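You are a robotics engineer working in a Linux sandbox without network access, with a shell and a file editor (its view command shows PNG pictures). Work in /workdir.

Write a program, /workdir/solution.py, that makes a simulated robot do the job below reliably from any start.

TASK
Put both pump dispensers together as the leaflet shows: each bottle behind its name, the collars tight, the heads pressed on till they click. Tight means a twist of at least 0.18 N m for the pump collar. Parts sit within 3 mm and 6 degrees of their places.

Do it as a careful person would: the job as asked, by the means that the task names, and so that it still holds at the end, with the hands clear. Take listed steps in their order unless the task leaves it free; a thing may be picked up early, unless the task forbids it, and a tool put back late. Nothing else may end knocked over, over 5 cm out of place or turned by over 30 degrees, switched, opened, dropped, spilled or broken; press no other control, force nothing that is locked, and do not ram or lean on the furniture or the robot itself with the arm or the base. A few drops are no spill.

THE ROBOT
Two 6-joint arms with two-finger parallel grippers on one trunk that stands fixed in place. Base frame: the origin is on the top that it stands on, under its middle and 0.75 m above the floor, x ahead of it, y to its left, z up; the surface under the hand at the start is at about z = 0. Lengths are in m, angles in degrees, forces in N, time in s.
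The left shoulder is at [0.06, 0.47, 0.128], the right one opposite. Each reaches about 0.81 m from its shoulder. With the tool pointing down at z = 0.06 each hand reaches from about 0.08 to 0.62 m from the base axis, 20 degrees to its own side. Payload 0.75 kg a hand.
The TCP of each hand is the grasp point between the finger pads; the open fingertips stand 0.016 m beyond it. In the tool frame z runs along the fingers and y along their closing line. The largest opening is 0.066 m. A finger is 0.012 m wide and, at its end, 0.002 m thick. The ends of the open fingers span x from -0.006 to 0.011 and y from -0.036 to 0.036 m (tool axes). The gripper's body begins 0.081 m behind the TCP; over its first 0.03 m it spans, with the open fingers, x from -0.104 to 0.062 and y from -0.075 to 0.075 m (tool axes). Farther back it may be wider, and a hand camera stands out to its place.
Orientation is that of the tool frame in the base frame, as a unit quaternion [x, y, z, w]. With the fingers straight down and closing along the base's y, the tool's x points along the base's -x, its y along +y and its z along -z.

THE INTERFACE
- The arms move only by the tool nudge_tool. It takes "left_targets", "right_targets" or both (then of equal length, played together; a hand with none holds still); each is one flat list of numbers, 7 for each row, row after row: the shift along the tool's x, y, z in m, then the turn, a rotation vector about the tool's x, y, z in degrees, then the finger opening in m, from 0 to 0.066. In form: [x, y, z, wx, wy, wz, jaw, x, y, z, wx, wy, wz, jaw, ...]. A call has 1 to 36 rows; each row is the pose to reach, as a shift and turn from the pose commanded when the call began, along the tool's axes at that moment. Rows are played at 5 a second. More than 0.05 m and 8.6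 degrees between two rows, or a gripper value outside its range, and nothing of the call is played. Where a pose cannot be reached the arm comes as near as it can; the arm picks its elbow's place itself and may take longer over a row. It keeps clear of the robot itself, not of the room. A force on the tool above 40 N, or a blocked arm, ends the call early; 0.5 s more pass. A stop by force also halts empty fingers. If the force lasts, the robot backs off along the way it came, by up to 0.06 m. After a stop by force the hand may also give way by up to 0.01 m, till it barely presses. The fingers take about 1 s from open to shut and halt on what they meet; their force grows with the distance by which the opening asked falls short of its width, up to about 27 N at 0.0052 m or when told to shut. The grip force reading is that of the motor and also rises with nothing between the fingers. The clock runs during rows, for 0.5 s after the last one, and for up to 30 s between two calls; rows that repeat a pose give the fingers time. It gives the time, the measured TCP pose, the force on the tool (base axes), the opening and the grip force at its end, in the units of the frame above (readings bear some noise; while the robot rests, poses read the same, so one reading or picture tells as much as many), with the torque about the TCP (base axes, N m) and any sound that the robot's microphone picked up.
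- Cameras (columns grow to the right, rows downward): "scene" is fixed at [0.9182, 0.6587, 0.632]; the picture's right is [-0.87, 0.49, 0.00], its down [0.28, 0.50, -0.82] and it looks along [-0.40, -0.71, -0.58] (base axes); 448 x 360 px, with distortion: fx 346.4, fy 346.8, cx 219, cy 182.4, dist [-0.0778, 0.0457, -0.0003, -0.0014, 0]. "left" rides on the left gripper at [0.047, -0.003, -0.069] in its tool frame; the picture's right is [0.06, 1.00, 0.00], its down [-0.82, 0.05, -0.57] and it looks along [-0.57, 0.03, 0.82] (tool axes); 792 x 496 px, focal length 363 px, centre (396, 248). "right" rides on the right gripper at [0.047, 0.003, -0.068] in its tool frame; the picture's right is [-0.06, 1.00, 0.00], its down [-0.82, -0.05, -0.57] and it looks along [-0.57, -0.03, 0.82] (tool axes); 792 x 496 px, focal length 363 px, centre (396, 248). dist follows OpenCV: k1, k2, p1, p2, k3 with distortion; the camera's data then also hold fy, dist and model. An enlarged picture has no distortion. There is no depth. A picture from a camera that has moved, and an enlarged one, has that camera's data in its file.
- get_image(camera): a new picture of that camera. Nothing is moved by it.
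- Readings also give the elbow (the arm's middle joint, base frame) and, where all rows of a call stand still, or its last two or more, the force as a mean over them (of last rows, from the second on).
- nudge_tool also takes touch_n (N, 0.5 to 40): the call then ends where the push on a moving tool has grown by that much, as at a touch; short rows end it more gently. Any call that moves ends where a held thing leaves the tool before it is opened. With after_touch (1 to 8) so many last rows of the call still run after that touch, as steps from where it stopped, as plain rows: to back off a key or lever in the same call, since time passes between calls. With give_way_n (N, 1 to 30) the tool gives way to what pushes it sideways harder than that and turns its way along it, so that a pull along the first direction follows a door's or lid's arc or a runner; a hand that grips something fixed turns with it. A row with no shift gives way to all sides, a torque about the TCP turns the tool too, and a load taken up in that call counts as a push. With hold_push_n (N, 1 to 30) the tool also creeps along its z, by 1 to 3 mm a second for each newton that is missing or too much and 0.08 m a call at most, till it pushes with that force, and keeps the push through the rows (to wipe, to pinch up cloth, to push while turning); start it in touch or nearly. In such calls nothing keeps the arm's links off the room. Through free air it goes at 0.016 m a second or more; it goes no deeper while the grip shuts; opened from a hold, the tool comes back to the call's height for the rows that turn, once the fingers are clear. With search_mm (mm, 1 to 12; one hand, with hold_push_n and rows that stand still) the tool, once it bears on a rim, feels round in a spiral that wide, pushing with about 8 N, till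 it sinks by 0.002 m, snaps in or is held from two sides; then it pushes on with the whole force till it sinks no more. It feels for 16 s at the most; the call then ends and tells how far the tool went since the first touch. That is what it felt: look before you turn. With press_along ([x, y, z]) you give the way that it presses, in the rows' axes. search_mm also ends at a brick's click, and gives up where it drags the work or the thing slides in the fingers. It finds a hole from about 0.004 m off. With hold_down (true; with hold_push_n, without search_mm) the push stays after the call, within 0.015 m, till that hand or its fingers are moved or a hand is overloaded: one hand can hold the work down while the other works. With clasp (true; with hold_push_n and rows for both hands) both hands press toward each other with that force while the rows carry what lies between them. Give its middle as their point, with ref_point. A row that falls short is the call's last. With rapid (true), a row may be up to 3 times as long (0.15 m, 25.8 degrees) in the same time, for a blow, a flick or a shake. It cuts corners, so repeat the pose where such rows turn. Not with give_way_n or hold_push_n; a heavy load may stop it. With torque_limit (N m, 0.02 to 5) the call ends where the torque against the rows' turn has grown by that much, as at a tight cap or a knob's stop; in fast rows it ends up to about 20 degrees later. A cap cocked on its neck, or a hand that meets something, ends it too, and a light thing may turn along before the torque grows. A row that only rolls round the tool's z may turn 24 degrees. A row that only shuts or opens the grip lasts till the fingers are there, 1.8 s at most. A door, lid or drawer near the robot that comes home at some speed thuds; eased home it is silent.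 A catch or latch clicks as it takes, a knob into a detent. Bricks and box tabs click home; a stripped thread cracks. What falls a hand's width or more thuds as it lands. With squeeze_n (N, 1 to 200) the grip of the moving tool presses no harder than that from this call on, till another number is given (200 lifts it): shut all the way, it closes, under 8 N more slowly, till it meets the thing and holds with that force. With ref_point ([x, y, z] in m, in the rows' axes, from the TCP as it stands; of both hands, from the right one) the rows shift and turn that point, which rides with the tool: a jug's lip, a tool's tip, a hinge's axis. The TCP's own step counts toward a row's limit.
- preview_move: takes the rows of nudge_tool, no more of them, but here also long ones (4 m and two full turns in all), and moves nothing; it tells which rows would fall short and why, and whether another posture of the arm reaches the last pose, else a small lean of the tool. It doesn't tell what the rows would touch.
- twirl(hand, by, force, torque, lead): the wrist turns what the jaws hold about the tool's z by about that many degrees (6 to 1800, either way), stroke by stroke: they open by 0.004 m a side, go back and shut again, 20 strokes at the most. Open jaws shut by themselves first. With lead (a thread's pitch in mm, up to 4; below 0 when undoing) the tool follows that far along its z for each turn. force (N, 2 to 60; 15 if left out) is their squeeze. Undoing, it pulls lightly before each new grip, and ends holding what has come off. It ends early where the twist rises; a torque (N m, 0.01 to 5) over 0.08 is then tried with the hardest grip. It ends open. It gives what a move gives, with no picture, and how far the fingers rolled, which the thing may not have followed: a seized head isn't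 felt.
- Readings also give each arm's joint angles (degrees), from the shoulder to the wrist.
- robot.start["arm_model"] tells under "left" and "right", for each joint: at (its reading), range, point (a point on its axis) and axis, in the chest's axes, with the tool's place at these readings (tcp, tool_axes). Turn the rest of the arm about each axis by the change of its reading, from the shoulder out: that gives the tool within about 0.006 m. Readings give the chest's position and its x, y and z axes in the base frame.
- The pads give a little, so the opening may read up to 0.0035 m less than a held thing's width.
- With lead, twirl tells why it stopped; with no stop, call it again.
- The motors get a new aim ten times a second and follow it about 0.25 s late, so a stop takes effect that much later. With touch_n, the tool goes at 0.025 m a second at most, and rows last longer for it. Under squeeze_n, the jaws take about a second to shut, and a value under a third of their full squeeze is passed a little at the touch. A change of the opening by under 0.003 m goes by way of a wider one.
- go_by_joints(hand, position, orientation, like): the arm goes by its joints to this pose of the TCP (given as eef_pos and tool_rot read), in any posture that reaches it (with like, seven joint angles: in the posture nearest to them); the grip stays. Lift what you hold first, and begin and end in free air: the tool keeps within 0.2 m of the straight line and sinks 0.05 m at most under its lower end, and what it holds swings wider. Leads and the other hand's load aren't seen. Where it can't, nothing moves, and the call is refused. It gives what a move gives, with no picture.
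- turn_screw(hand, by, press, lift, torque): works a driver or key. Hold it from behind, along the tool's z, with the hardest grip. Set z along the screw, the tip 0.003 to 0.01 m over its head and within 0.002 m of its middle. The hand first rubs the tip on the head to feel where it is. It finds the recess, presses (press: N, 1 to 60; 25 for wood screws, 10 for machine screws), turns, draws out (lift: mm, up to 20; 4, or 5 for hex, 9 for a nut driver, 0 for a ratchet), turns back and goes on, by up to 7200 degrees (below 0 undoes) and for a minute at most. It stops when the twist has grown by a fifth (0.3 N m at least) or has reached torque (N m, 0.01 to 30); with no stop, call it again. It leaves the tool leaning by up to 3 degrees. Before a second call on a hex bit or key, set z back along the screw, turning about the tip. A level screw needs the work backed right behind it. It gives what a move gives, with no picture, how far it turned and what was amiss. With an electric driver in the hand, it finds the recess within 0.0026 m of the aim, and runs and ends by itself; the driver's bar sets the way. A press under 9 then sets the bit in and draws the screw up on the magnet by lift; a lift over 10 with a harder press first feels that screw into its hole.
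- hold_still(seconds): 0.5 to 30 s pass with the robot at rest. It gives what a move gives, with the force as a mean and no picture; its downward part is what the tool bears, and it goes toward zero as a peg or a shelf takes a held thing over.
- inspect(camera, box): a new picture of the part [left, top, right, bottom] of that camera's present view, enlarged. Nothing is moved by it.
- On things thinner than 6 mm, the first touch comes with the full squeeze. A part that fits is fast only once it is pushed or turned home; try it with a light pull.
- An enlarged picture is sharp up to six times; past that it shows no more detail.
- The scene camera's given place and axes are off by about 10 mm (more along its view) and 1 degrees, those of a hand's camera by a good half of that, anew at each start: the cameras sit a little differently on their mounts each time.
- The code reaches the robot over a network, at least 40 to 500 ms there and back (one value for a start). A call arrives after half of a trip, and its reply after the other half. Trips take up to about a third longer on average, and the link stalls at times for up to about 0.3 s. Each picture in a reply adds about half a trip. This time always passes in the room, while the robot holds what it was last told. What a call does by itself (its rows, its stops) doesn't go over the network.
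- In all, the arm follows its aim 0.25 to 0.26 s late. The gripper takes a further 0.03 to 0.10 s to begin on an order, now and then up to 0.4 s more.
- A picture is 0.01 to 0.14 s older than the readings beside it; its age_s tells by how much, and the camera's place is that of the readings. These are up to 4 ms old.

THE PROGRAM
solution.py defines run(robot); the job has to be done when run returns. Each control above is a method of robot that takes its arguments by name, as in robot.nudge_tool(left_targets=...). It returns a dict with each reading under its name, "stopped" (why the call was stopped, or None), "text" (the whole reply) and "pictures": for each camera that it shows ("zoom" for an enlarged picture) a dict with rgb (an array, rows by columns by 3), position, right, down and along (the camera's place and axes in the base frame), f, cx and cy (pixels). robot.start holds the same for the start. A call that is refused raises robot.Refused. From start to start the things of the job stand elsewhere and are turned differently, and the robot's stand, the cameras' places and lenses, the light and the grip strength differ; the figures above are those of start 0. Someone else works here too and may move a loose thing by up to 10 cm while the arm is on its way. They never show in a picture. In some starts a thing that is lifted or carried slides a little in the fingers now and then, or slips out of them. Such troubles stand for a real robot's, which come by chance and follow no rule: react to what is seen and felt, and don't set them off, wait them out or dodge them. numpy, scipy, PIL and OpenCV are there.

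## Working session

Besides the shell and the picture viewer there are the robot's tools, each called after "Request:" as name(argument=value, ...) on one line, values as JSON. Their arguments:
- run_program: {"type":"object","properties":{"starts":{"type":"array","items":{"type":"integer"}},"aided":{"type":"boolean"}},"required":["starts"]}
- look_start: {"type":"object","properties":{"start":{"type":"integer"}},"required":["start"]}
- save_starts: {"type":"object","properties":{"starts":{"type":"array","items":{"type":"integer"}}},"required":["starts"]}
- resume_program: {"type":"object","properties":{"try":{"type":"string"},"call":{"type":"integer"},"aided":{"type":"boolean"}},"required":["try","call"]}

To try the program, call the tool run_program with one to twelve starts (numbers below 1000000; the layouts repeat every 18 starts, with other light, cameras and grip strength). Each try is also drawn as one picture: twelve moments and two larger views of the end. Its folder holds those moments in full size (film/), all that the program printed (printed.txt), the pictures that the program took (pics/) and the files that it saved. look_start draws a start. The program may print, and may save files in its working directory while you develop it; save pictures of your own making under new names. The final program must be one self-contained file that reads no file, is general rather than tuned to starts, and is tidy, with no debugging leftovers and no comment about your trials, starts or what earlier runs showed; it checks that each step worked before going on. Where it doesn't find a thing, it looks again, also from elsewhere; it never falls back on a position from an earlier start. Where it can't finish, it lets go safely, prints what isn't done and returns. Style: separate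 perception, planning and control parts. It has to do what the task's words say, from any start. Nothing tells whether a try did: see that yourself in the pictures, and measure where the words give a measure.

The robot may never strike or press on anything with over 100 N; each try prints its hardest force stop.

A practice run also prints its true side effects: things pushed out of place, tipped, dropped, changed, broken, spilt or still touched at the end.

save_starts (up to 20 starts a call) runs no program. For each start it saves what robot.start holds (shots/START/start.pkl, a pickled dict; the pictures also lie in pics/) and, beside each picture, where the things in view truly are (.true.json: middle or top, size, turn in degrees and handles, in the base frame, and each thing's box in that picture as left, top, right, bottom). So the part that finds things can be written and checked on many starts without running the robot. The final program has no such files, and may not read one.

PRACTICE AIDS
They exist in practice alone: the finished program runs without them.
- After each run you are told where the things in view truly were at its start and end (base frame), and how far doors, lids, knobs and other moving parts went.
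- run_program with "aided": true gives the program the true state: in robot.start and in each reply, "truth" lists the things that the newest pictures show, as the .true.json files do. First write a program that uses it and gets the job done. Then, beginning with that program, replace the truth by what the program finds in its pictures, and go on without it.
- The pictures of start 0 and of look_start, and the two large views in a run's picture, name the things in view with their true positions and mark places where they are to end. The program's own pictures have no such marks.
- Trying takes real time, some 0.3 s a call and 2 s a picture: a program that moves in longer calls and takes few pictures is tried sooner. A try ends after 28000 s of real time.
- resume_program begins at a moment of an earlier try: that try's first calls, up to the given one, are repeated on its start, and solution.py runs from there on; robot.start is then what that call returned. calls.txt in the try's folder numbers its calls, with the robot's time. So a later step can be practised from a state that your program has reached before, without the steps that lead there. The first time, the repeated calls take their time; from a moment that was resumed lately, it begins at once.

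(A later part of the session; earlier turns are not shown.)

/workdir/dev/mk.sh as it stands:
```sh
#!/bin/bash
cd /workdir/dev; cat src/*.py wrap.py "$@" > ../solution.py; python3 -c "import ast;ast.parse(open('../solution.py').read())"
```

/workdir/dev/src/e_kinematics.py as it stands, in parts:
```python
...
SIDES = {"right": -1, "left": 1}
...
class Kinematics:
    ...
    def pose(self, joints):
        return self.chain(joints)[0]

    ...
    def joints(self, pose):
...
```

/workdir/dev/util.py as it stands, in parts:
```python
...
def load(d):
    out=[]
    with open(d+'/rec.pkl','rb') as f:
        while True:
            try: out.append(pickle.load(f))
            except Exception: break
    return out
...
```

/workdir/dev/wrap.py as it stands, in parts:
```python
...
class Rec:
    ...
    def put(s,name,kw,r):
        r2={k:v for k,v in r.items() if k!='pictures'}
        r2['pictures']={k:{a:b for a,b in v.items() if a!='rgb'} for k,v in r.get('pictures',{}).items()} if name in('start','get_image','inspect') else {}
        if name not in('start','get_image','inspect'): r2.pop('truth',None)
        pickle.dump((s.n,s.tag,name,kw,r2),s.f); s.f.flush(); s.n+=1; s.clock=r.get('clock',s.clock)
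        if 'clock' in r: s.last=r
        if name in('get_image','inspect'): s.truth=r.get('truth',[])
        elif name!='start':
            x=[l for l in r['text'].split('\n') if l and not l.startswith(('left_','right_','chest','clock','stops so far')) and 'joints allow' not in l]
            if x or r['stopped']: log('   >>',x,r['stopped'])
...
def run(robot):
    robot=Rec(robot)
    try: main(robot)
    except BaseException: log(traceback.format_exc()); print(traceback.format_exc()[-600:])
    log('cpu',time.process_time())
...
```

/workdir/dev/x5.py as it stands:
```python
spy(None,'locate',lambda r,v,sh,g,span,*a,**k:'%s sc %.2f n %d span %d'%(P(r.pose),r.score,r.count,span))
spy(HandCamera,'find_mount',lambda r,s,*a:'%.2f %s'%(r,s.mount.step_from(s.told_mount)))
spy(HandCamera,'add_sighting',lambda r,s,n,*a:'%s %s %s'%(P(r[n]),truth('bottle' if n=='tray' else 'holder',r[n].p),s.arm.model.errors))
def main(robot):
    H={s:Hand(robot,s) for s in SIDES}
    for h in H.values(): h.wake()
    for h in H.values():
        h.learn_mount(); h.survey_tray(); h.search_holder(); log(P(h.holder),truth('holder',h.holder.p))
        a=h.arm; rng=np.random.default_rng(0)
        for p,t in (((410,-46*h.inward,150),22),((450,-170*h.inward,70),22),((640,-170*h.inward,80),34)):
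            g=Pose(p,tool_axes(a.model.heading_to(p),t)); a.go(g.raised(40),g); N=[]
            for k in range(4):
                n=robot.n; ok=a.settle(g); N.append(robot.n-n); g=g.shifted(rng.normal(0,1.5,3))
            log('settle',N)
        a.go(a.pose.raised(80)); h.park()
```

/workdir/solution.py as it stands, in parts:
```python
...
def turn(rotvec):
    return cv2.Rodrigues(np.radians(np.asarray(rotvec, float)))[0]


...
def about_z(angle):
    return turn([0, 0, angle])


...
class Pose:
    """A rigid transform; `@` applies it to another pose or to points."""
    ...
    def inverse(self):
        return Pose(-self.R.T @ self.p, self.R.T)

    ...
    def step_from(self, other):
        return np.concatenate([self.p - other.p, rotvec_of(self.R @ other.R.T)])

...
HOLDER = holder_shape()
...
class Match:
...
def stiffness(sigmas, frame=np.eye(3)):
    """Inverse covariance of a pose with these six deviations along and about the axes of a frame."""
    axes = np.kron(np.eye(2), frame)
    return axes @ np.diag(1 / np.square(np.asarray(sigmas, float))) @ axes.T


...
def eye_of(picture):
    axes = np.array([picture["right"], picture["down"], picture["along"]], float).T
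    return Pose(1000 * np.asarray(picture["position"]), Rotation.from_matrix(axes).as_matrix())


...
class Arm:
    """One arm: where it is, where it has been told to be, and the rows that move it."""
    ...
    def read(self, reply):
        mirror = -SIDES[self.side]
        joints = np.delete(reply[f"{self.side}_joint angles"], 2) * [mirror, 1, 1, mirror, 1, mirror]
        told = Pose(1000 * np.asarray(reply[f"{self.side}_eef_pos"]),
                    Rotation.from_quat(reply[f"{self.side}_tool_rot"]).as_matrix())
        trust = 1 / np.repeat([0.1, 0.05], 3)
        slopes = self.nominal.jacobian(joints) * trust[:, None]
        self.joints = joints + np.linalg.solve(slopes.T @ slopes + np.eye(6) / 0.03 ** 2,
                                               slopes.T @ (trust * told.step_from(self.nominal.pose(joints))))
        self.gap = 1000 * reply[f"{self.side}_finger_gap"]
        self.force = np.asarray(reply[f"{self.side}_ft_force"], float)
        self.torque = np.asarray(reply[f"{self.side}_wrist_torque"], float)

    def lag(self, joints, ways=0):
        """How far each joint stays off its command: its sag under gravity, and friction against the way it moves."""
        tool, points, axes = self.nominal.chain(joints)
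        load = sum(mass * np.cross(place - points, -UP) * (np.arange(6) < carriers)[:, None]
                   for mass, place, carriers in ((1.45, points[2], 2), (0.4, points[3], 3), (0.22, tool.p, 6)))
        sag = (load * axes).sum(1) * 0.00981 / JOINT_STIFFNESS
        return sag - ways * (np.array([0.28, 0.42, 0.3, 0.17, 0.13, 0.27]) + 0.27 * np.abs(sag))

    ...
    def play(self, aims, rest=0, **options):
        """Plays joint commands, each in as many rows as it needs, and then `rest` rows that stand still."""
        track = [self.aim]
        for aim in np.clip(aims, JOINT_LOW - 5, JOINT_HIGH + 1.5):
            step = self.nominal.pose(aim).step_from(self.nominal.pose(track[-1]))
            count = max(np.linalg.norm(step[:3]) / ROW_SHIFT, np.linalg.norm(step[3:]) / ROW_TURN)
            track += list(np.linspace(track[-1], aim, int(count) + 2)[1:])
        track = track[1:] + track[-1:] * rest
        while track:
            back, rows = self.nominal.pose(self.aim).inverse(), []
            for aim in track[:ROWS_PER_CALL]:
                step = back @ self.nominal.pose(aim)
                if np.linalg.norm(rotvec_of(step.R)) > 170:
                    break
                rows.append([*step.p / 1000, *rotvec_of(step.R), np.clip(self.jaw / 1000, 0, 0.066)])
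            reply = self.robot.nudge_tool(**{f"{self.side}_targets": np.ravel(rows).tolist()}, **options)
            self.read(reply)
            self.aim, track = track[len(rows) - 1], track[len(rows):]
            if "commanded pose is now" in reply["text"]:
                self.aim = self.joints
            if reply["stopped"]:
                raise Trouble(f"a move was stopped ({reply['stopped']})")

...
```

Request:
run_program(starts=[3,5,16], aided=true)

```text
start 3: the program ran to its end; ended at 0 s after 0 calls; force stops 0; side effects: none; picture: runs/011_start3/film.png
truly, at the start (base frame, m): dispenser holder middle [0.619, -0.003, 0.019], turned 108.0 degrees; soap bottle middle [0.447, -0.327, 0.06], turned 88.0 degrees; neck seal middle [0.441, -0.227, 0.013], turned -92.0 degrees; pump barrel middle [0.532, -0.33, 0.062], turned -92.0 degrees; valve ball middle [0.511, -0.229, 0.027], turned -92.0 degrees; pump spring middle [0.586, -0.232, 0.021], turned -92.0 degrees; pump piston middle [0.602, -0.333, 0.03], turned -92.0 degrees; hand rub bottle middle [0.447, 0.368, 0.06], turned 89.0 degrees; neck seal middle [0.436, 0.268, 0.013], turned -91.0 degrees; pump barrel middle [0.532, 0.367, 0.062], turned -91.0 degrees; valve ball middle [0.506, 0.267, 0.027], turned -91.0 degrees; pump spring middle [0.581, 0.266, 0.021], turned -91.0 degrees; pump piston middle [0.602, 0.366, 0.03], turned -91.0 degrees; pump collar middle [0.668, -0.235, 0.022], turned -92.0 degrees; pump head middle [0.676, -0.336, 0.019], turned 88.0 degrees; pump collar middle [0.663, 0.265, 0.022], turned -91.0 degrees
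truly, at the end (base frame, m): dispenser holder middle [0.619, -0.003, 0.019], turned 108.0 degrees; soap bottle middle [0.447, -0.327, 0.06], turned 88.0 degrees; neck seal middle [0.441, -0.227, 0.013], turned -92.0 degrees; pump barrel middle [0.532, -0.33, 0.062], turned -92.0 degrees; valve ball middle [0.511, -0.229, 0.027], turned -92.0 degrees; pump spring middle [0.586, -0.232, 0.021], turned -92.0 degrees; pump piston middle [0.602, -0.333, 0.03], turned -92.0 degrees; hand rub bottle middle [0.447, 0.368, 0.06], turned 89.0 degrees; neck seal middle [0.436, 0.268, 0.013], turned -91.0 degrees; pump barrel middle [0.532, 0.367, 0.062], turned -91.0 degrees; valve ball middle [0.506, 0.267, 0.027], turned -91.0 degrees; pump spring middle [0.581, 0.266, 0.021], turned -91.0 degrees; pump piston middle [0.602, 0.366, 0.03], turned -91.0 degrees; pump collar middle [0.668, -0.235, 0.022], turned -92.0 degrees; pump head middle [0.676, -0.336, 0.019], turned 88.0 degrees; pump collar middle [0.663, 0.265, 0.022], turned -91.0 degrees
turn
    return cv2.Rodrigues(np.radians(np.asarray(rotvec, float)))[0]
           ~~~~~~~~~~~~~^^^^^^^^^^^^^^^^^^^^^^^^^^^^^^^^^^^^^^^
cv2.error: OpenCV(4.12.0) /io/opencv/modules/calib3d/src/calibration_base.cpp:131: error: (-2:Unspecified error) in function 'void cv::Rodrigues(cv::InputArray, cv::OutputArray, cv::OutputArray)'
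> Input matrix must be 1x3 or 3x1 for a rotation vector, or 3x3 for a rotation matrix:
>     '((srcSz == Size(3, 1) || srcSz == Size(1, 3)) && srccn == 1) || (srcSz == Size(1, 1) && srccn == 3) || (srcSz == Size(3, 3) && srccn == 1)'
> where
>     'srcSz' is [1 x 4]

start 5: the program ran to its end; ended at 0 s after 0 calls; force stops 0; side effects: none; picture: runs/011_start5/film.png
truly, at the start (base frame, m): dispenser holder middle [0.445, -0.021, 0.019], turned 128.0 degrees; soap bottle middle [0.446, -0.34, 0.06], turned 91.0 degrees; neck seal middle [0.433, -0.24, 0.013], turned -89.0 degrees; pump barrel middle [0.531, -0.338, 0.062], turned -89.0 degrees; valve ball middle [0.503, -0.238, 0.027], turned -89.0 degrees; pump spring middle [0.578, -0.237, 0.021], turned -89.0 degrees; pump piston middle [0.6, -0.336, 0.03], turned -89.0 degrees; hand rub bottle middle [0.432, 0.285, 0.06], turned 105.0 degrees; neck seal middle [0.449, 0.186, 0.013], turned -75.0 degrees; pump barrel middle [0.514, 0.308, 0.062], turned -75.0 degrees; pump spring middle [0.589, 0.224, 0.021], turned -75.0 degrees; pump piston middle [0.582, 0.326, 0.03], turned -75.0 degrees; pump collar middle [0.66, -0.235, 0.022], turned -89.0 degrees; pump head middle [0.674, -0.334, 0.019], turned 91.0 degrees; pump collar middle [0.668, 0.246, 0.022], turned -75.0 degrees; pump head middle [0.653, 0.345, 0.019], turned 105.0 degrees
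truly, at the end (base frame, m): dispenser holder middle [0.445, -0.021, 0.019], turned 128.0 degrees; soap bottle middle [0.446, -0.34, 0.06], turned 91.0 degrees; neck seal middle [0.433, -0.24, 0.013], turned -89.0 degrees; pump barrel middle [0.531, -0.338, 0.062], turned -89.0 degrees; valve ball middle [0.503, -0.238, 0.027], turned -89.0 degrees; pump spring middle [0.578, -0.237, 0.021], turned -89.0 degrees; pump piston middle [0.6, -0.336, 0.03], turned -89.0 degrees; hand rub bottle middle [0.432, 0.285, 0.06], turned 105.0 degrees; neck seal middle [0.449, 0.186, 0.013], turned -75.0 degrees; pump barrel middle [0.514, 0.308, 0.062], turned -75.0 degrees; pump spring middle [0.589, 0.224, 0.021], turned -75.0 degrees; pump piston middle [0.582, 0.326, 0.03], turned -75.0 degrees; pump collar middle [0.66, -0.235, 0.022], turned -89.0 degrees; pump head middle [0.674, -0.334, 0.019], turned 91.0 degrees; pump collar middle [0.668, 0.246, 0.022], turned -75.0 degrees; pump head middle [0.653, 0.345, 0.019], turned 105.0 degrees
turn
    return cv2.Rodrigues(np.radians(np.asarray(rotvec, float)))[0]
           ~~~~~~~~~~~~~^^^^^^^^^^^^^^^^^^^^^^^^^^^^^^^^^^^^^^^
cv2.error: OpenCV(4.12.0) /io/opencv/modules/calib3d/src/calibration_base.cpp:131: error: (-2:Unspecified error) in function 'void cv::Rodrigues(cv::InputArray, cv::OutputArray, cv::OutputArray)'
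> Input matrix must be 1x3 or 3x1 for a rotation vector, or 3x3 for a rotation matrix:
>     '((srcSz == Size(3, 1) || srcSz == Size(1, 3)) && srccn == 1) || (srcSz == Size(1, 1) && srccn == 3) || (srcSz == Size(3, 3) && srccn == 1)'
> where
>     'srcSz' is [1 x 4]

start 16: the program ran to its end; ended at 0 s after 0 calls; force stops 0; side effects: none; picture: runs/011_start16/film.png
truly, at the start (base frame, m): dispenser holder middle [0.547, 0.015, 0.019], turned 90.0 degrees; soap bottle middle [0.453, -0.344, 0.06], turned 92.0 degrees; neck seal middle [0.438, -0.244, 0.013], turned -88.0 degrees; pump barrel middle [0.538, -0.34, 0.062], turned -88.0 degrees; valve ball middle [0.508, -0.241, 0.027], turned -88.0 degrees; pump spring middle [0.583, -0.238, 0.021], turned -88.0 degrees; pump piston middle [0.608, -0.337, 0.03], turned -88.0 degrees; hand rub bottle middle [0.43, 0.301, 0.06], turned 93.0 degrees; neck seal middle [0.426, 0.201, 0.013], turned -87.0 degrees; pump barrel middle [0.515, 0.306, 0.062], turned -87.0 degrees; pump piston middle [0.585, 0.31, 0.03], turned -87.0 degrees; pump collar middle [0.665, -0.234, 0.022], turned -88.0 degrees; pump head middle [0.681, -0.334, 0.019], turned 92.0 degrees; pump collar middle [0.652, 0.213, 0.022], turned -87.0 degrees; pump head middle [0.659, 0.314, 0.019], turned 93.0 degrees; dispenser leaflet middle [0.226, -0.106, 0.133], turned 85.0 degrees
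truly, at the end (base frame, m): dispenser holder middle [0.547, 0.015, 0.019], turned 90.0 degrees; soap bottle middle [0.453, -0.344, 0.06], turned 92.0 degrees; neck seal middle [0.438, -0.244, 0.013], turned -88.0 degrees; pump barrel middle [0.538, -0.34, 0.062], turned -88.0 degrees; valve ball middle [0.508, -0.241, 0.027], turned -88.0 degrees; pump spring middle [0.583, -0.238, 0.021], turned -88.0 degrees; pump piston middle [0.608, -0.337, 0.03], turned -88.0 degrees; hand rub bottle middle [0.43, 0.301, 0.06], turned 93.0 degrees; neck seal middle [0.426, 0.201, 0.013], turned -87.0 degrees; pump barrel middle [0.515, 0.306, 0.062], turned -87.0 degrees; pump piston middle [0.585, 0.31, 0.03], turned -87.0 degrees; pump collar middle [0.665, -0.234, 0.022], turned -88.0 degrees; pump head middle [0.681, -0.334, 0.019], turned 92.0 degrees; pump collar middle [0.652, 0.213, 0.022], turned -87.0 degrees; pump head middle [0.659, 0.314, 0.019], turned 93.0 degrees; dispenser leaflet middle [0.226, -0.106, 0.133], turned 85.0 degrees
turn
    return cv2.Rodrigues(np.radians(np.asarray(rotvec, float)))[0]
           ~~~~~~~~~~~~~^^^^^^^^^^^^^^^^^^^^^^^^^^^^^^^^^^^^^^^
cv2.error: OpenCV(4.12.0) /io/opencv/modules/calib3d/src/calibration_base.cpp:131: error: (-2:Unspecified error) in function 'void cv::Rodrigues(cv::InputArray, cv::OutputArray, cv::OutputArray)'
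> Input matrix must be 1x3 or 3x1 for a rotation vector, or 3x3 for a rotation matrix:
>     '((srcSz == Size(3, 1) || srcSz == Size(1, 3)) && srccn == 1) || (srcSz == Size(1, 1) && srccn == 3) || (srcSz == Size(3, 3) && srccn == 1)'
> where
>     'srcSz' is [1 x 4]
```

```bash
cd /workdir/; cut -c1-200 runs/011_start3/log.txt | head -48; grep -h "settle\|mount\|Error" runs/011_start{5,16}/log.txt
```

```text
   1     0 Traceback (most recent call last):
  File "solution.py", line 1092, in run
    try: main(robot)
         ~~~~^^^^^^^
  File "solution.py", line 1120, in main
    H={s:Hand(robot,s) for s in SIDES}
         ~~~~^^^^^^^^^
  File "solution.py", line 998, in __init__
    self.arm = Arm(robot, side)
               ~~~^^^^^^^^^^^^^
  File "solution.py", line 877, in __init__
    self.nominal, self.model = Kinematics(side), Kinematics(side)
                               ~~~~~~~~~~^^^^^^
  File "solution.py", line 641, in __init__
    self.flange = Pose().stepped(errors[6:])
                  ~~~~~~~~~~~~~~^^^^^^^^^^^^
  File "solution.py", line 86, in stepped
    return Pose(self.p + step[:3], turn(step[3:]) @ self.R)
                                   ~~~~^^^^^^^^^^
  File "solution.py", line 32, in turn
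    return cv2.Rodrigues(np.radians(np.asarray(rotvec, float)))[0]
           ~~~~~~~~~~~~~^^^^^^^^^^^^^^^^^^^^^^^^^^^^^^^^^^^^^^^
cv2.error: OpenCV(4.12.0) /io/opencv/modules/calib3d/src/calibration_base.cpp:131: error: (-2:Unspecified error) in function 'void cv::Rodrigues(cv::InputArray, cv::OutputArray, cv::OutputArray)'
> Input matrix must be 1x3 or 3x1 for a rotation vector, or 3x3 for a rotation matrix:
>     '((srcSz == Size(3, 1) || srcSz == Size(1, 3)) && srccn == 1) || (srcSz == Size(1, 1) && srccn == 3) || (srcSz == Size(3, 3) && srccn == 1)'
> where
>     'srcSz' is [1 x 4]


   1     0 cpu 0.63913817
```

```bash
cd /workdir/dev && sed -i 's/stepped(errors\[6:\])/stepped(errors[6:12])/' src/e_kinematics.py && sed -i 's/print(traceback.format_exc()\[-600:\])/print(traceback.format_exc()[-150:])/' wrap.py && cat > mock.py <<'E'
# smoke test: kinematic robot, stale pictures, matches echo their guess
import os,sys,pickle
os.environ['OMP_NUM_THREADS']=os.environ['OPENBLAS_NUM_THREADS']='1'
os.makedirs('/tmp/mock',exist_ok=True); os.chdir('/tmp/mock')
exec(compile(open('/workdir/solution.py').read(),'/workdir/solution.py','exec'))
_refine=refine
def refine(sights,pose,prior,anchor=None,reaches=()):
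    m=_refine(sights,pose,prior,anchor,(2,)); return Match(anchor or pose,0.9,200,stiffness([.3]*6))
_loc=locate
def locate(view,shape,guess,span,sigmas,turns=(0,),**k):
    if shape is HOLDER and span>50: guess=Pose((600,-40,0),about_z(10))
    return Match(guess,0.9,200,stiffness([.3]*6))
class Mock:
    class Refused(Exception): pass
    def __init__(s,n):
        s.start=pickle.load(open(f'/workdir/shots/{n}/start.pkl','rb')); s.A={h:Arm(s,h) for h in SIDES}; s.q={h:a.joints for h,a in s.A.items()}; s.cmd={}; s.gap={h:.066 for h in SIDES}; s.t=0
        s.m={h:a.pose.inverse()@eye_of(s.start['pictures'][h]) for h,a in s.A.items()}
    def to(s,h,p):
        a=s.A[h]; c=a.nominal.joints(p); assert np.linalg.norm(a.nominal.pose(c).p-p.p)<.1,'unreachable'
        s.q[h]=np.clip(s.q[h],c+a.lag(c,1),c+a.lag(c,-1))
    def reply(s):
        r=dict(s.start,pictures={},text='',stopped=None,clock=s.t)
        for h,q in s.q.items():
            p=s.A[h].nominal.pose(q); m=-SIDES[h]
            r.update({h+'_eef_pos':p.p/1000,h+'_tool_rot':Rotation.from_matrix(p.R).as_quat(),h+'_joint angles':np.insert(q*[m,1,1,m,1,m],2,0),h+'_finger_gap':s.gap[h]})
        return r
    def go_by_joints(s,hand,position,orientation):
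        s.cmd[hand]=Pose(np.array(position)*1000,Rotation.from_quat(orientation).as_matrix()); s.to(hand,s.cmd[hand]); return s.reply()
    def nudge_tool(s,**kw):
        for h in SIDES:
            if h+'_targets' in kw:
                rows=np.reshape(kw[h+'_targets'],(-1,7)); assert 0<len(rows)<=36; c=s.cmd[h]; s.t+=len(rows)*.2+.6
                for x in rows:
                    p=c@Pose(x[:3]*1000,turn(x[3:6])); d=p.step_from(s.cmd[h]); assert np.linalg.norm(d[:3])<50 and np.linalg.norm(d[3:])<8.6 and 0<=x[6]<=.066,d
                    s.cmd[h]=p; s.to(h,p); s.gap[h]=x[6]
                f=sys._getframe()
                while f and 'kind' not in f.f_locals: f=f.f_back
                if x[6]==0: s.gap[h]=(f.f_locals['kind'].width-1 if f else 6)/1000
        return s.reply()
    def hold_still(s,seconds): return s.reply()
    def get_image(s,camera):
        p=s.start['pictures'][camera]
        if camera!='scene': e=s.A[camera].nominal.pose(s.q[camera])@s.m[camera]; p=dict(p,position=e.p/1000,right=e.R[:,0],down=e.R[:,1],along=e.R[:,2])
        return dict(pictures={camera:p},text='',stopped=None)
    def inspect(s,camera,box): return dict(pictures={'zoom':s.get_image(camera)['pictures'][camera]},text='',stopped=None)
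run(Mock(int(sys.argv[1]) if sys.argv[1:] else 3)); print(''.join(open('log.txt').readlines()[-12:]))
E
./mk.sh x5.py && python3 mock.py
```

```text
  29    34 settle [0, 1, 1, 1]
  33    40 settle [0, 1, 1, 1]
  42    50 find_mount 0.90 [0. 0. 0. 0. 0. 0.] 0.6s
  44    53 add_sighting (440.0 330.0 8.0 y0.0 l0.0) - [0. 0. 0. 0. 0. 0. 0. 0. 0. 0. 0. 0. 0.] 
  46    55 add_sighting (440.0 330.0 8.0 y0.0 l0.0) - [0. 0. 0. 0. 0. 0. 0. 0. 0. 0. 0. 0. 0.] 
  48    57 add_sighting (440.0 330.0 8.0 y0.0 l0.0) - [0. 0. 0. 0. 0. 0. 0. 0. 0. 0. 0. 0. 0.] 
  50    60 add_sighting (440.0 330.0 8.0 y0.0 l0.0) - [0. 0. 0. 0. 0. 0. 0. 0. 0. 0. 0. 0. 0.] 
  52    63 (600.0 -40.0 0.0 y10.0 l0.0) -
  55    67 settle [0, 0, 1, 1]
  59    72 settle [0, 1, 1, 1]
  63    78 settle [0, 1, 1, 1]
  65    82 cpu 2.672182944
```

Request:
run_program(starts=[3,16], aided=true)

```text
start 3: the program ran to its end; ended at 174 s after 109 calls; force stops 0; side effects: none; picture: runs/012_start3/film.png
truly, at the start (base frame, m): dispenser holder middle [0.619, -0.003, 0.019], turned 108.0 degrees; soap bottle middle [0.447, -0.327, 0.06], turned 88.0 degrees; neck seal middle [0.441, -0.227, 0.013], turned -92.0 degrees; pump barrel middle [0.532, -0.33, 0.062], turned -92.0 degrees; valve ball middle [0.511, -0.229, 0.027], turned -92.0 degrees; pump spring middle [0.586, -0.232, 0.021], turned -92.0 degrees; pump piston middle [0.602, -0.333, 0.03], turned -92.0 degrees; hand rub bottle middle [0.447, 0.368, 0.06], turned 89.0 degrees; neck seal middle [0.436, 0.268, 0.013], turned -91.0 degrees; pump barrel middle [0.532, 0.367, 0.062], turned -91.0 degrees; valve ball middle [0.506, 0.267, 0.027], turned -91.0 degrees; pump spring middle [0.581, 0.266, 0.021], turned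 -91.0 degrees; pump piston middle [0.602, 0.366, 0.03], turned -91.0 degrees; pump collar middle [0.668, -0.235, 0.022], turned -92.0 degrees; pump head middle [0.676, -0.336, 0.019], turned 88.0 degrees; pump collar middle [0.663, 0.265, 0.022], turned -91.0 degrees
truly, at the end (base frame, m): dispenser holder middle [0.619, -0.003, 0.019], turned 108.0 degrees; soap bottle middle [0.447, -0.327, 0.06], turned 88.0 degrees; neck seal middle [0.441, -0.227, 0.013], turned -92.0 degrees; pump barrel middle [0.532, -0.33, 0.062], turned -92.0 degrees; valve ball middle [0.511, -0.229, 0.027], turned -92.0 degrees; pump spring middle [0.586, -0.232, 0.021], turned -92.0 degrees; pump piston middle [0.602, -0.333, 0.03], turned -92.0 degrees; hand rub bottle middle [0.447, 0.368, 0.06], turned 89.0 degrees; neck seal middle [0.436, 0.268, 0.013], turned -91.0 degrees; pump barrel middle [0.532, 0.367, 0.062], turned -91.0 degrees; valve ball middle [0.506, 0.267, 0.027], turned -91.0 degrees; pump spring middle [0.581, 0.266, 0.021], turned -91.0 degrees; pump piston middle [0.602, 0.366, 0.03], turned -91.0 degrees; pump collar middle [0.668, -0.235, 0.022], turned -92.0 degrees; pump head middle [0.676, -0.336, 0.019], turned 88.0 degrees; pump collar middle [0.663, 0.265, 0.022], turned -91.0 degrees

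start 16: the program ran to its end; ended at 135 s after 103 calls; force stops 0; side effects: none; picture: runs/012_start16/film.png
truly, at the start (base frame, m): dispenser holder middle [0.547, 0.015, 0.019], turned 90.0 degrees; soap bottle middle [0.453, -0.344, 0.06], turned 92.0 degrees; neck seal middle [0.438, -0.244, 0.013], turned -88.0 degrees; pump barrel middle [0.538, -0.34, 0.062], turned -88.0 degrees; valve ball middle [0.508, -0.241, 0.027], turned -88.0 degrees; pump spring middle [0.583, -0.238, 0.021], turned -88.0 degrees; pump piston middle [0.608, -0.337, 0.03], turned -88.0 degrees; hand rub bottle middle [0.43, 0.301, 0.06], turned 93.0 degrees; neck seal middle [0.426, 0.201, 0.013], turned -87.0 degrees; pump barrel middle [0.515, 0.306, 0.062], turned -87.0 degrees; pump piston middle [0.585, 0.31, 0.03], turned -87.0 degrees; pump collar middle [0.665, -0.234, 0.022], turned -88.0 degrees; pump head middle [0.681, -0.334, 0.019], turned 92.0 degrees; pump collar middle [0.652, 0.213, 0.022], turned -87.0 degrees; pump head middle [0.659, 0.314, 0.019], turned 93.0 degrees; dispenser leaflet middle [0.226, -0.106, 0.133], turned 85.0 degrees
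truly, at the end (base frame, m): dispenser holder middle [0.547, 0.015, 0.019], turned 90.0 degrees; soap bottle middle [0.453, -0.344, 0.06], turned 92.0 degrees; neck seal middle [0.438, -0.244, 0.013], turned -88.0 degrees; pump barrel middle [0.538, -0.34, 0.062], turned -88.0 degrees; valve ball middle [0.508, -0.241, 0.027], turned -88.0 degrees; pump spring middle [0.583, -0.238, 0.021], turned -88.0 degrees; pump piston middle [0.608, -0.337, 0.03], turned -88.0 degrees; hand rub bottle middle [0.43, 0.301, 0.06], turned 93.0 degrees; neck seal middle [0.426, 0.201, 0.013], turned -87.0 degrees; pump barrel middle [0.515, 0.306, 0.062], turned -87.0 degrees; valve ball middle [0.495, 0.205, 0.027], turned -87.0 degrees; pump piston middle [0.585, 0.31, 0.03], turned -87.0 degrees; pump collar middle [0.665, -0.234, 0.022], turned -88.0 degrees; pump head middle [0.681, -0.334, 0.019], turned 92.0 degrees; pump collar middle [0.652, 0.213, 0.022], turned -87.0 degrees; pump head middle [0.659, 0.314, 0.019], turned 93.0 degrees
```

```bash
cd /workdir/; cut -c1-200 runs/012_start3/log.txt | head -24; grep -hv "span 60" runs/012_start16/log.txt | cut -c1-200
```

```text
  12    17 find_mount 0.95 [ 7.4  -2.81 -8.21 -0.07  0.04  0.05] 0.9s
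  14    21 locate (442.4 -345.9 6.8 y-2.0 l3.8) sc 0.60 n 706 span 110 1.9s
  14    21 add_sighting (447.1 -319.5 8.0 y-0.8 l0.0) TRUE(447 -327 z8..112 y-2 l0) [ 0.   -0.25 -0.36  2.93 -1.37 -0.73  0.    0.   -0.02 -0.11 -0.01 -0.02  0.43] 
  16    26 locate (449.8 -321.4 13.0 y-0.7 l0.9) sc 0.73 n 482 span 18 
  16    26 add_sighting (452.0 -317.0 8.0 y-2.5 l0.0) TRUE(447 -327 z8..112 y-2 l0) [ 0.    0.35 -0.87  2.94 -1.91  0.99  0.12  0.11  0.02 -0.37 -0.29  0.02  0.23] 
  18    30 locate (454.2 -315.9 9.6 y-2.6 l0.7) sc 0.75 n 408 span 18 
  18    30 add_sighting (453.5 -318.1 8.0 y-1.8 l0.0) TRUE(447 -327 z8..112 y-2 l0) [ 0.01 -0.21  0.14  2.8  -2.79  0.17  0.38  0.29 -0.25 -0.05 -0.14  0.   -0.33] 
  20    33 locate (454.7 -318.5 8.6 y-1.6 l0.2) sc 0.68 n 403 span 18 
  20    33 add_sighting (454.4 -318.2 8.0 y-1.6 l0.0) TRUE(447 -327 z8..112 y-2 l0) [ 0.01 -0.01 -0.11  2.73 -2.62  0.07  0.19  0.4  -0.3  -0.16 -0.22  0.   -0.31] 
  22    37 locate (380.7 -181.6 -1.7 y86.0 l0.8) sc 0.15 n 168 span 60 
  22    37 locate (460.9 53.2 0.0 y-4.4 l0.0) sc 0.09 n 61 span 60 
  22    37 locate (469.5 160.9 0.0 y-68.3 l0.0) sc 0.17 n 19 span 60 
  22    37 locate (594.4 -57.4 -1.5 y-67.7 l2.1) sc 0.28 n 441 span 60 
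  22    37 locate (586.9 -6.8 -1.0 y23.6 l1.1) sc 0.29 n 377 span 60 
  22    37 locate (590.5 93.0 -2.9 y19.2 l0.6) sc 0.63 n 242 span 60 
  22    37 locate (650.7 -80.0 -1.7 y19.1 l0.8) sc 0.51 n 336 span 60 
  22    37 locate (621.0 6.8 -2.7 y19.2 l0.6) sc 0.85 n 382 span 60 
  22    37 locate (648.8 64.8 -3.0 y-70.8 l0.6) sc 0.50 n 312 span 60 
  22    37 (621.0 6.8 0.0 y19.2 l0.0) TRUE(619 -3 z0..38 y18 l0)
  30    52 settle [2, 0, 1, 4]
  36    60 settle [1, 1, 1, 2]
  48    77 settle [2, 4, 4, 1]
  57    90 find_mount 0.94 [-2.29  0.58 -7.99 -0.05 -0.35 -0.2 ] 0.8s
  59    95 locate (445.0 372.7 8.0 y0.9 l0.8) sc 0.71 n 668 span 110 1.7s
  12    15 find_mount 0.94 [-3.64 -1.82  5.71  0.07  0.15 -0.24] 1.0s
  14    19 locate (445.7 -328.0 5.8 y2.8 l4.1) sc 0.70 n 696 span 110 1.5s
  14    19 add_sighting (457.2 -355.4 8.0 y1.2 l0.0) TRUE(453 -344 z8..112 y2 l0) [-0.    0.   -0.01 -3.95 -0.14  0.73 -0.    0.    0.    0.1  -0.05  0.02 -0.05] 
  16    23 locate (456.3 -354.9 8.7 y1.3 l0.1) sc 0.70 n 515 span 18 
  16    23 add_sighting (458.0 -355.1 8.0 y1.9 l0.0) TRUE(453 -344 z8..112 y2 l0) [ 0.    0.17 -0.2  -3.97 -0.12  0.13  0.27  0.07  0.08  0.17 -0.06  0.   -0.11] 
  18    26 locate (457.6 -355.6 8.7 y1.8 l0.4) sc 0.76 n 463 span 18 
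  18    26 add_sighting (456.1 -354.9 8.0 y1.4 l0.0) TRUE(453 -344 z8..112 y2 l0) [-0.    0.1  -0.3  -3.9   0.25  0.58  0.37  0.16  0.22  0.   -0.25  0.01 -1.04] 
  20    29 locate (455.8 -354.9 7.2 y1.5 l0.2) sc 0.67 n 447 span 18 
  20    29 add_sighting (455.6 -355.5 8.0 y1.4 l0.0) TRUE(453 -344 z8..112 y2 l0) [-0.    0.05 -0.24 -3.95  0.29  0.64  0.41 -0.18  0.14 -0.06 -0.22  0.02 -1.03] 
  22    33 (556.7 1.9 0.0 y-0.6 l0.0) TRUE(547 15 z0..38 y0 l0)
  38    52 settle [2, 0, 5, 8]
  47    62 settle [3, 1, 1, 3]
  56    72 settle [4, 2, 1, 1]
  65    83 find_mount 0.92 [ 0.48  0.78  8.64 -0.67  0.62  0.04] 0.8s
  67    86 locate (433.6 292.1 6.8 y4.0 l1.9) sc 0.73 n 663 span 110 1.1s
  67    86 add_sighting (427.3 304.5 8.0 y4.5 l0.0) TRUE(430 301 z8..112 y3 l0) [ 0.   -0.02  0.05  1.14  1.3  -0.42  0.    0.   -0.02 -0.06  0.02 -0.01  0.39] 
  69    90 locate (424.6 302.8 8.1 y4.6 l0.3) sc 0.74 n 497 span 18 
  69    90 add_sighting (427.8 305.6 8.0 y3.2 l0.0) TRUE(430 301 z8..112 y3 l0) [-0.    0.1  -0.    1.42  1.38  0.98  0.14 -0.03 -0.01 -0.01 -0.03  0.02  0.74] 
  71    93 locate (427.4 305.6 8.4 y3.1 l0.2) sc 0.73 n 462 span 18 
  71    93 add_sighting (426.8 305.2 8.0 y3.2 l0.0) TRUE(430 301 z8..112 y3 l0) [ 0.   -0.   -0.07  1.3   1.55  0.89  0.37 -0.09  0.15 -0.06 -0.1   0.02 -0.34] 
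  73    96 locate (426.9 304.4 7.4 y3.4 l0.2) sc 0.73 n 424 span 18 
  73    96 add_sighting (426.8 305.4 8.0 y3.3 l0.0) TRUE(430 301 z8..112 y3 l0) [-0.    0.08 -0.13  1.38  1.58  0.87  0.58  0.    0.15  0.04 -0.08  0.02  0.16] 
  75    99 (547.3 18.4 0.0 y0.6 l0.0) TRUE(547 15 z0..38 y0 l0)
  80   108 settle [1, 0, 2, 1]
  90   119 settle [3, 4, 1, 1]
 102   132 settle [0, 1, 3, 7]
 104   135 cpu 14.308018048
```

```bash
cd /workdir; ls -la dev dev/src; wc -l dev/src/*.py
```

```text
dev:
total 200
drwxr-xr-x 3 agent agent  4096 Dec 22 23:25 .
drwxr-xr-x 7 agent agent  4096 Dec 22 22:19 ..
-rw-r--r-- 1 agent agent  1467 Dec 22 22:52 armerr.py
-rw-r--r-- 1 agent agent  4579 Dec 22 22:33 ba.py
-rw-r--r-- 1 agent agent 17046 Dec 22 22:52 ba_holder.pkl
-rw-r--r-- 1 agent agent 61090 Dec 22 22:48 ba_tray.pkl
-rw-r--r-- 1 agent agent  3010 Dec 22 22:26 base.py
-rw-r--r-- 1 agent agent  1539 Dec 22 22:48 coil.py
-rw-r--r-- 1 agent agent  2134 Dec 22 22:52 dims.json
-rw-r--r-- 1 agent agent   696 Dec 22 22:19 e1.py
-rw-r--r-- 1 agent agent  2062 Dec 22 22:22 e2.py
-rw-r--r-- 1 agent agent  2112 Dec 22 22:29 e3.py
-rw-r--r-- 1 agent agent  3619 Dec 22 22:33 fingers.py
-rw-r--r-- 1 agent agent  4772 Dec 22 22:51 geo.py
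-rw-r--r-- 1 agent agent  1461 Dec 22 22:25 kin.py
-rw-r--r-- 1 agent agent   922 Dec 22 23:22 lagdata.py
-rwxr-xr-x 1 agent agent   138 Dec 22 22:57 mk.sh
-rw-r--r-- 1 agent agent  2954 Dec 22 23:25 mock.py
-rw-r--r-- 1 agent agent  6109 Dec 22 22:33 mounts.pkl
-rw-r--r-- 1 agent agent   681 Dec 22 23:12 plot.py
drwxr-xr-x 2 agent agent  4096 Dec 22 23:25 src
-rw-r--r-- 1 agent agent   926 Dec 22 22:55 top.py
-rw-r--r-- 1 agent agent  1336 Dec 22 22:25 util.py
-rw-r--r-- 1 agent agent  2692 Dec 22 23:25 wrap.py
-rw-r--r-- 1 agent agent  1608 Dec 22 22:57 x1.py
-rw-r--r-- 1 agent agent  1560 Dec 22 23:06 x2.py
-rw-r--r-- 1 agent agent  1888 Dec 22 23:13 x3.py
-rw-r--r-- 1 agent agent  1374 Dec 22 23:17 x4.py
-rw-r--r-- 1 agent agent   987 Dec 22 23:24 x5.py

dev/src:
total 80
drwxr-xr-x 2 agent agent 4096 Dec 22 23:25 .
drwxr-xr-x 3 agent agent 4096 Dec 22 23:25 ..
-rw-r--r-- 1 agent agent 2786 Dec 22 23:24 a_geometry.py
-rw-r--r-- 1 agent agent 8859 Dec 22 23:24 b_solids.py
-rw-r--r-- 1 agent agent 6826 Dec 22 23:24 c_things.py
-rw-r--r-- 1 agent agent 8951 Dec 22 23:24 d_vision.py
-rw-r--r-- 1 agent agent 3072 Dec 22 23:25 e_kinematics.py
-rw-r--r-- 1 agent agent 4556 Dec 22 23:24 f_perception.py
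-rw-r--r-- 1 agent agent 4810 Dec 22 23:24 g_planning.py
-rw-r--r-- 1 agent agent 6693 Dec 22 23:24 h_arm.py
-rw-r--r-- 1 agent agent 4152 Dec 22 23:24 i_skills.py
  102 dev/src/a_geometry.py
  209 dev/src/b_solids.py
  136 dev/src/c_things.py
  170 dev/src/d_vision.py
   65 dev/src/e_kinematics.py
   84 dev/src/f_perception.py
   97 dev/src/g_planning.py
  124 dev/src/h_arm.py
   77 dev/src/i_skills.py
 1064 total
```

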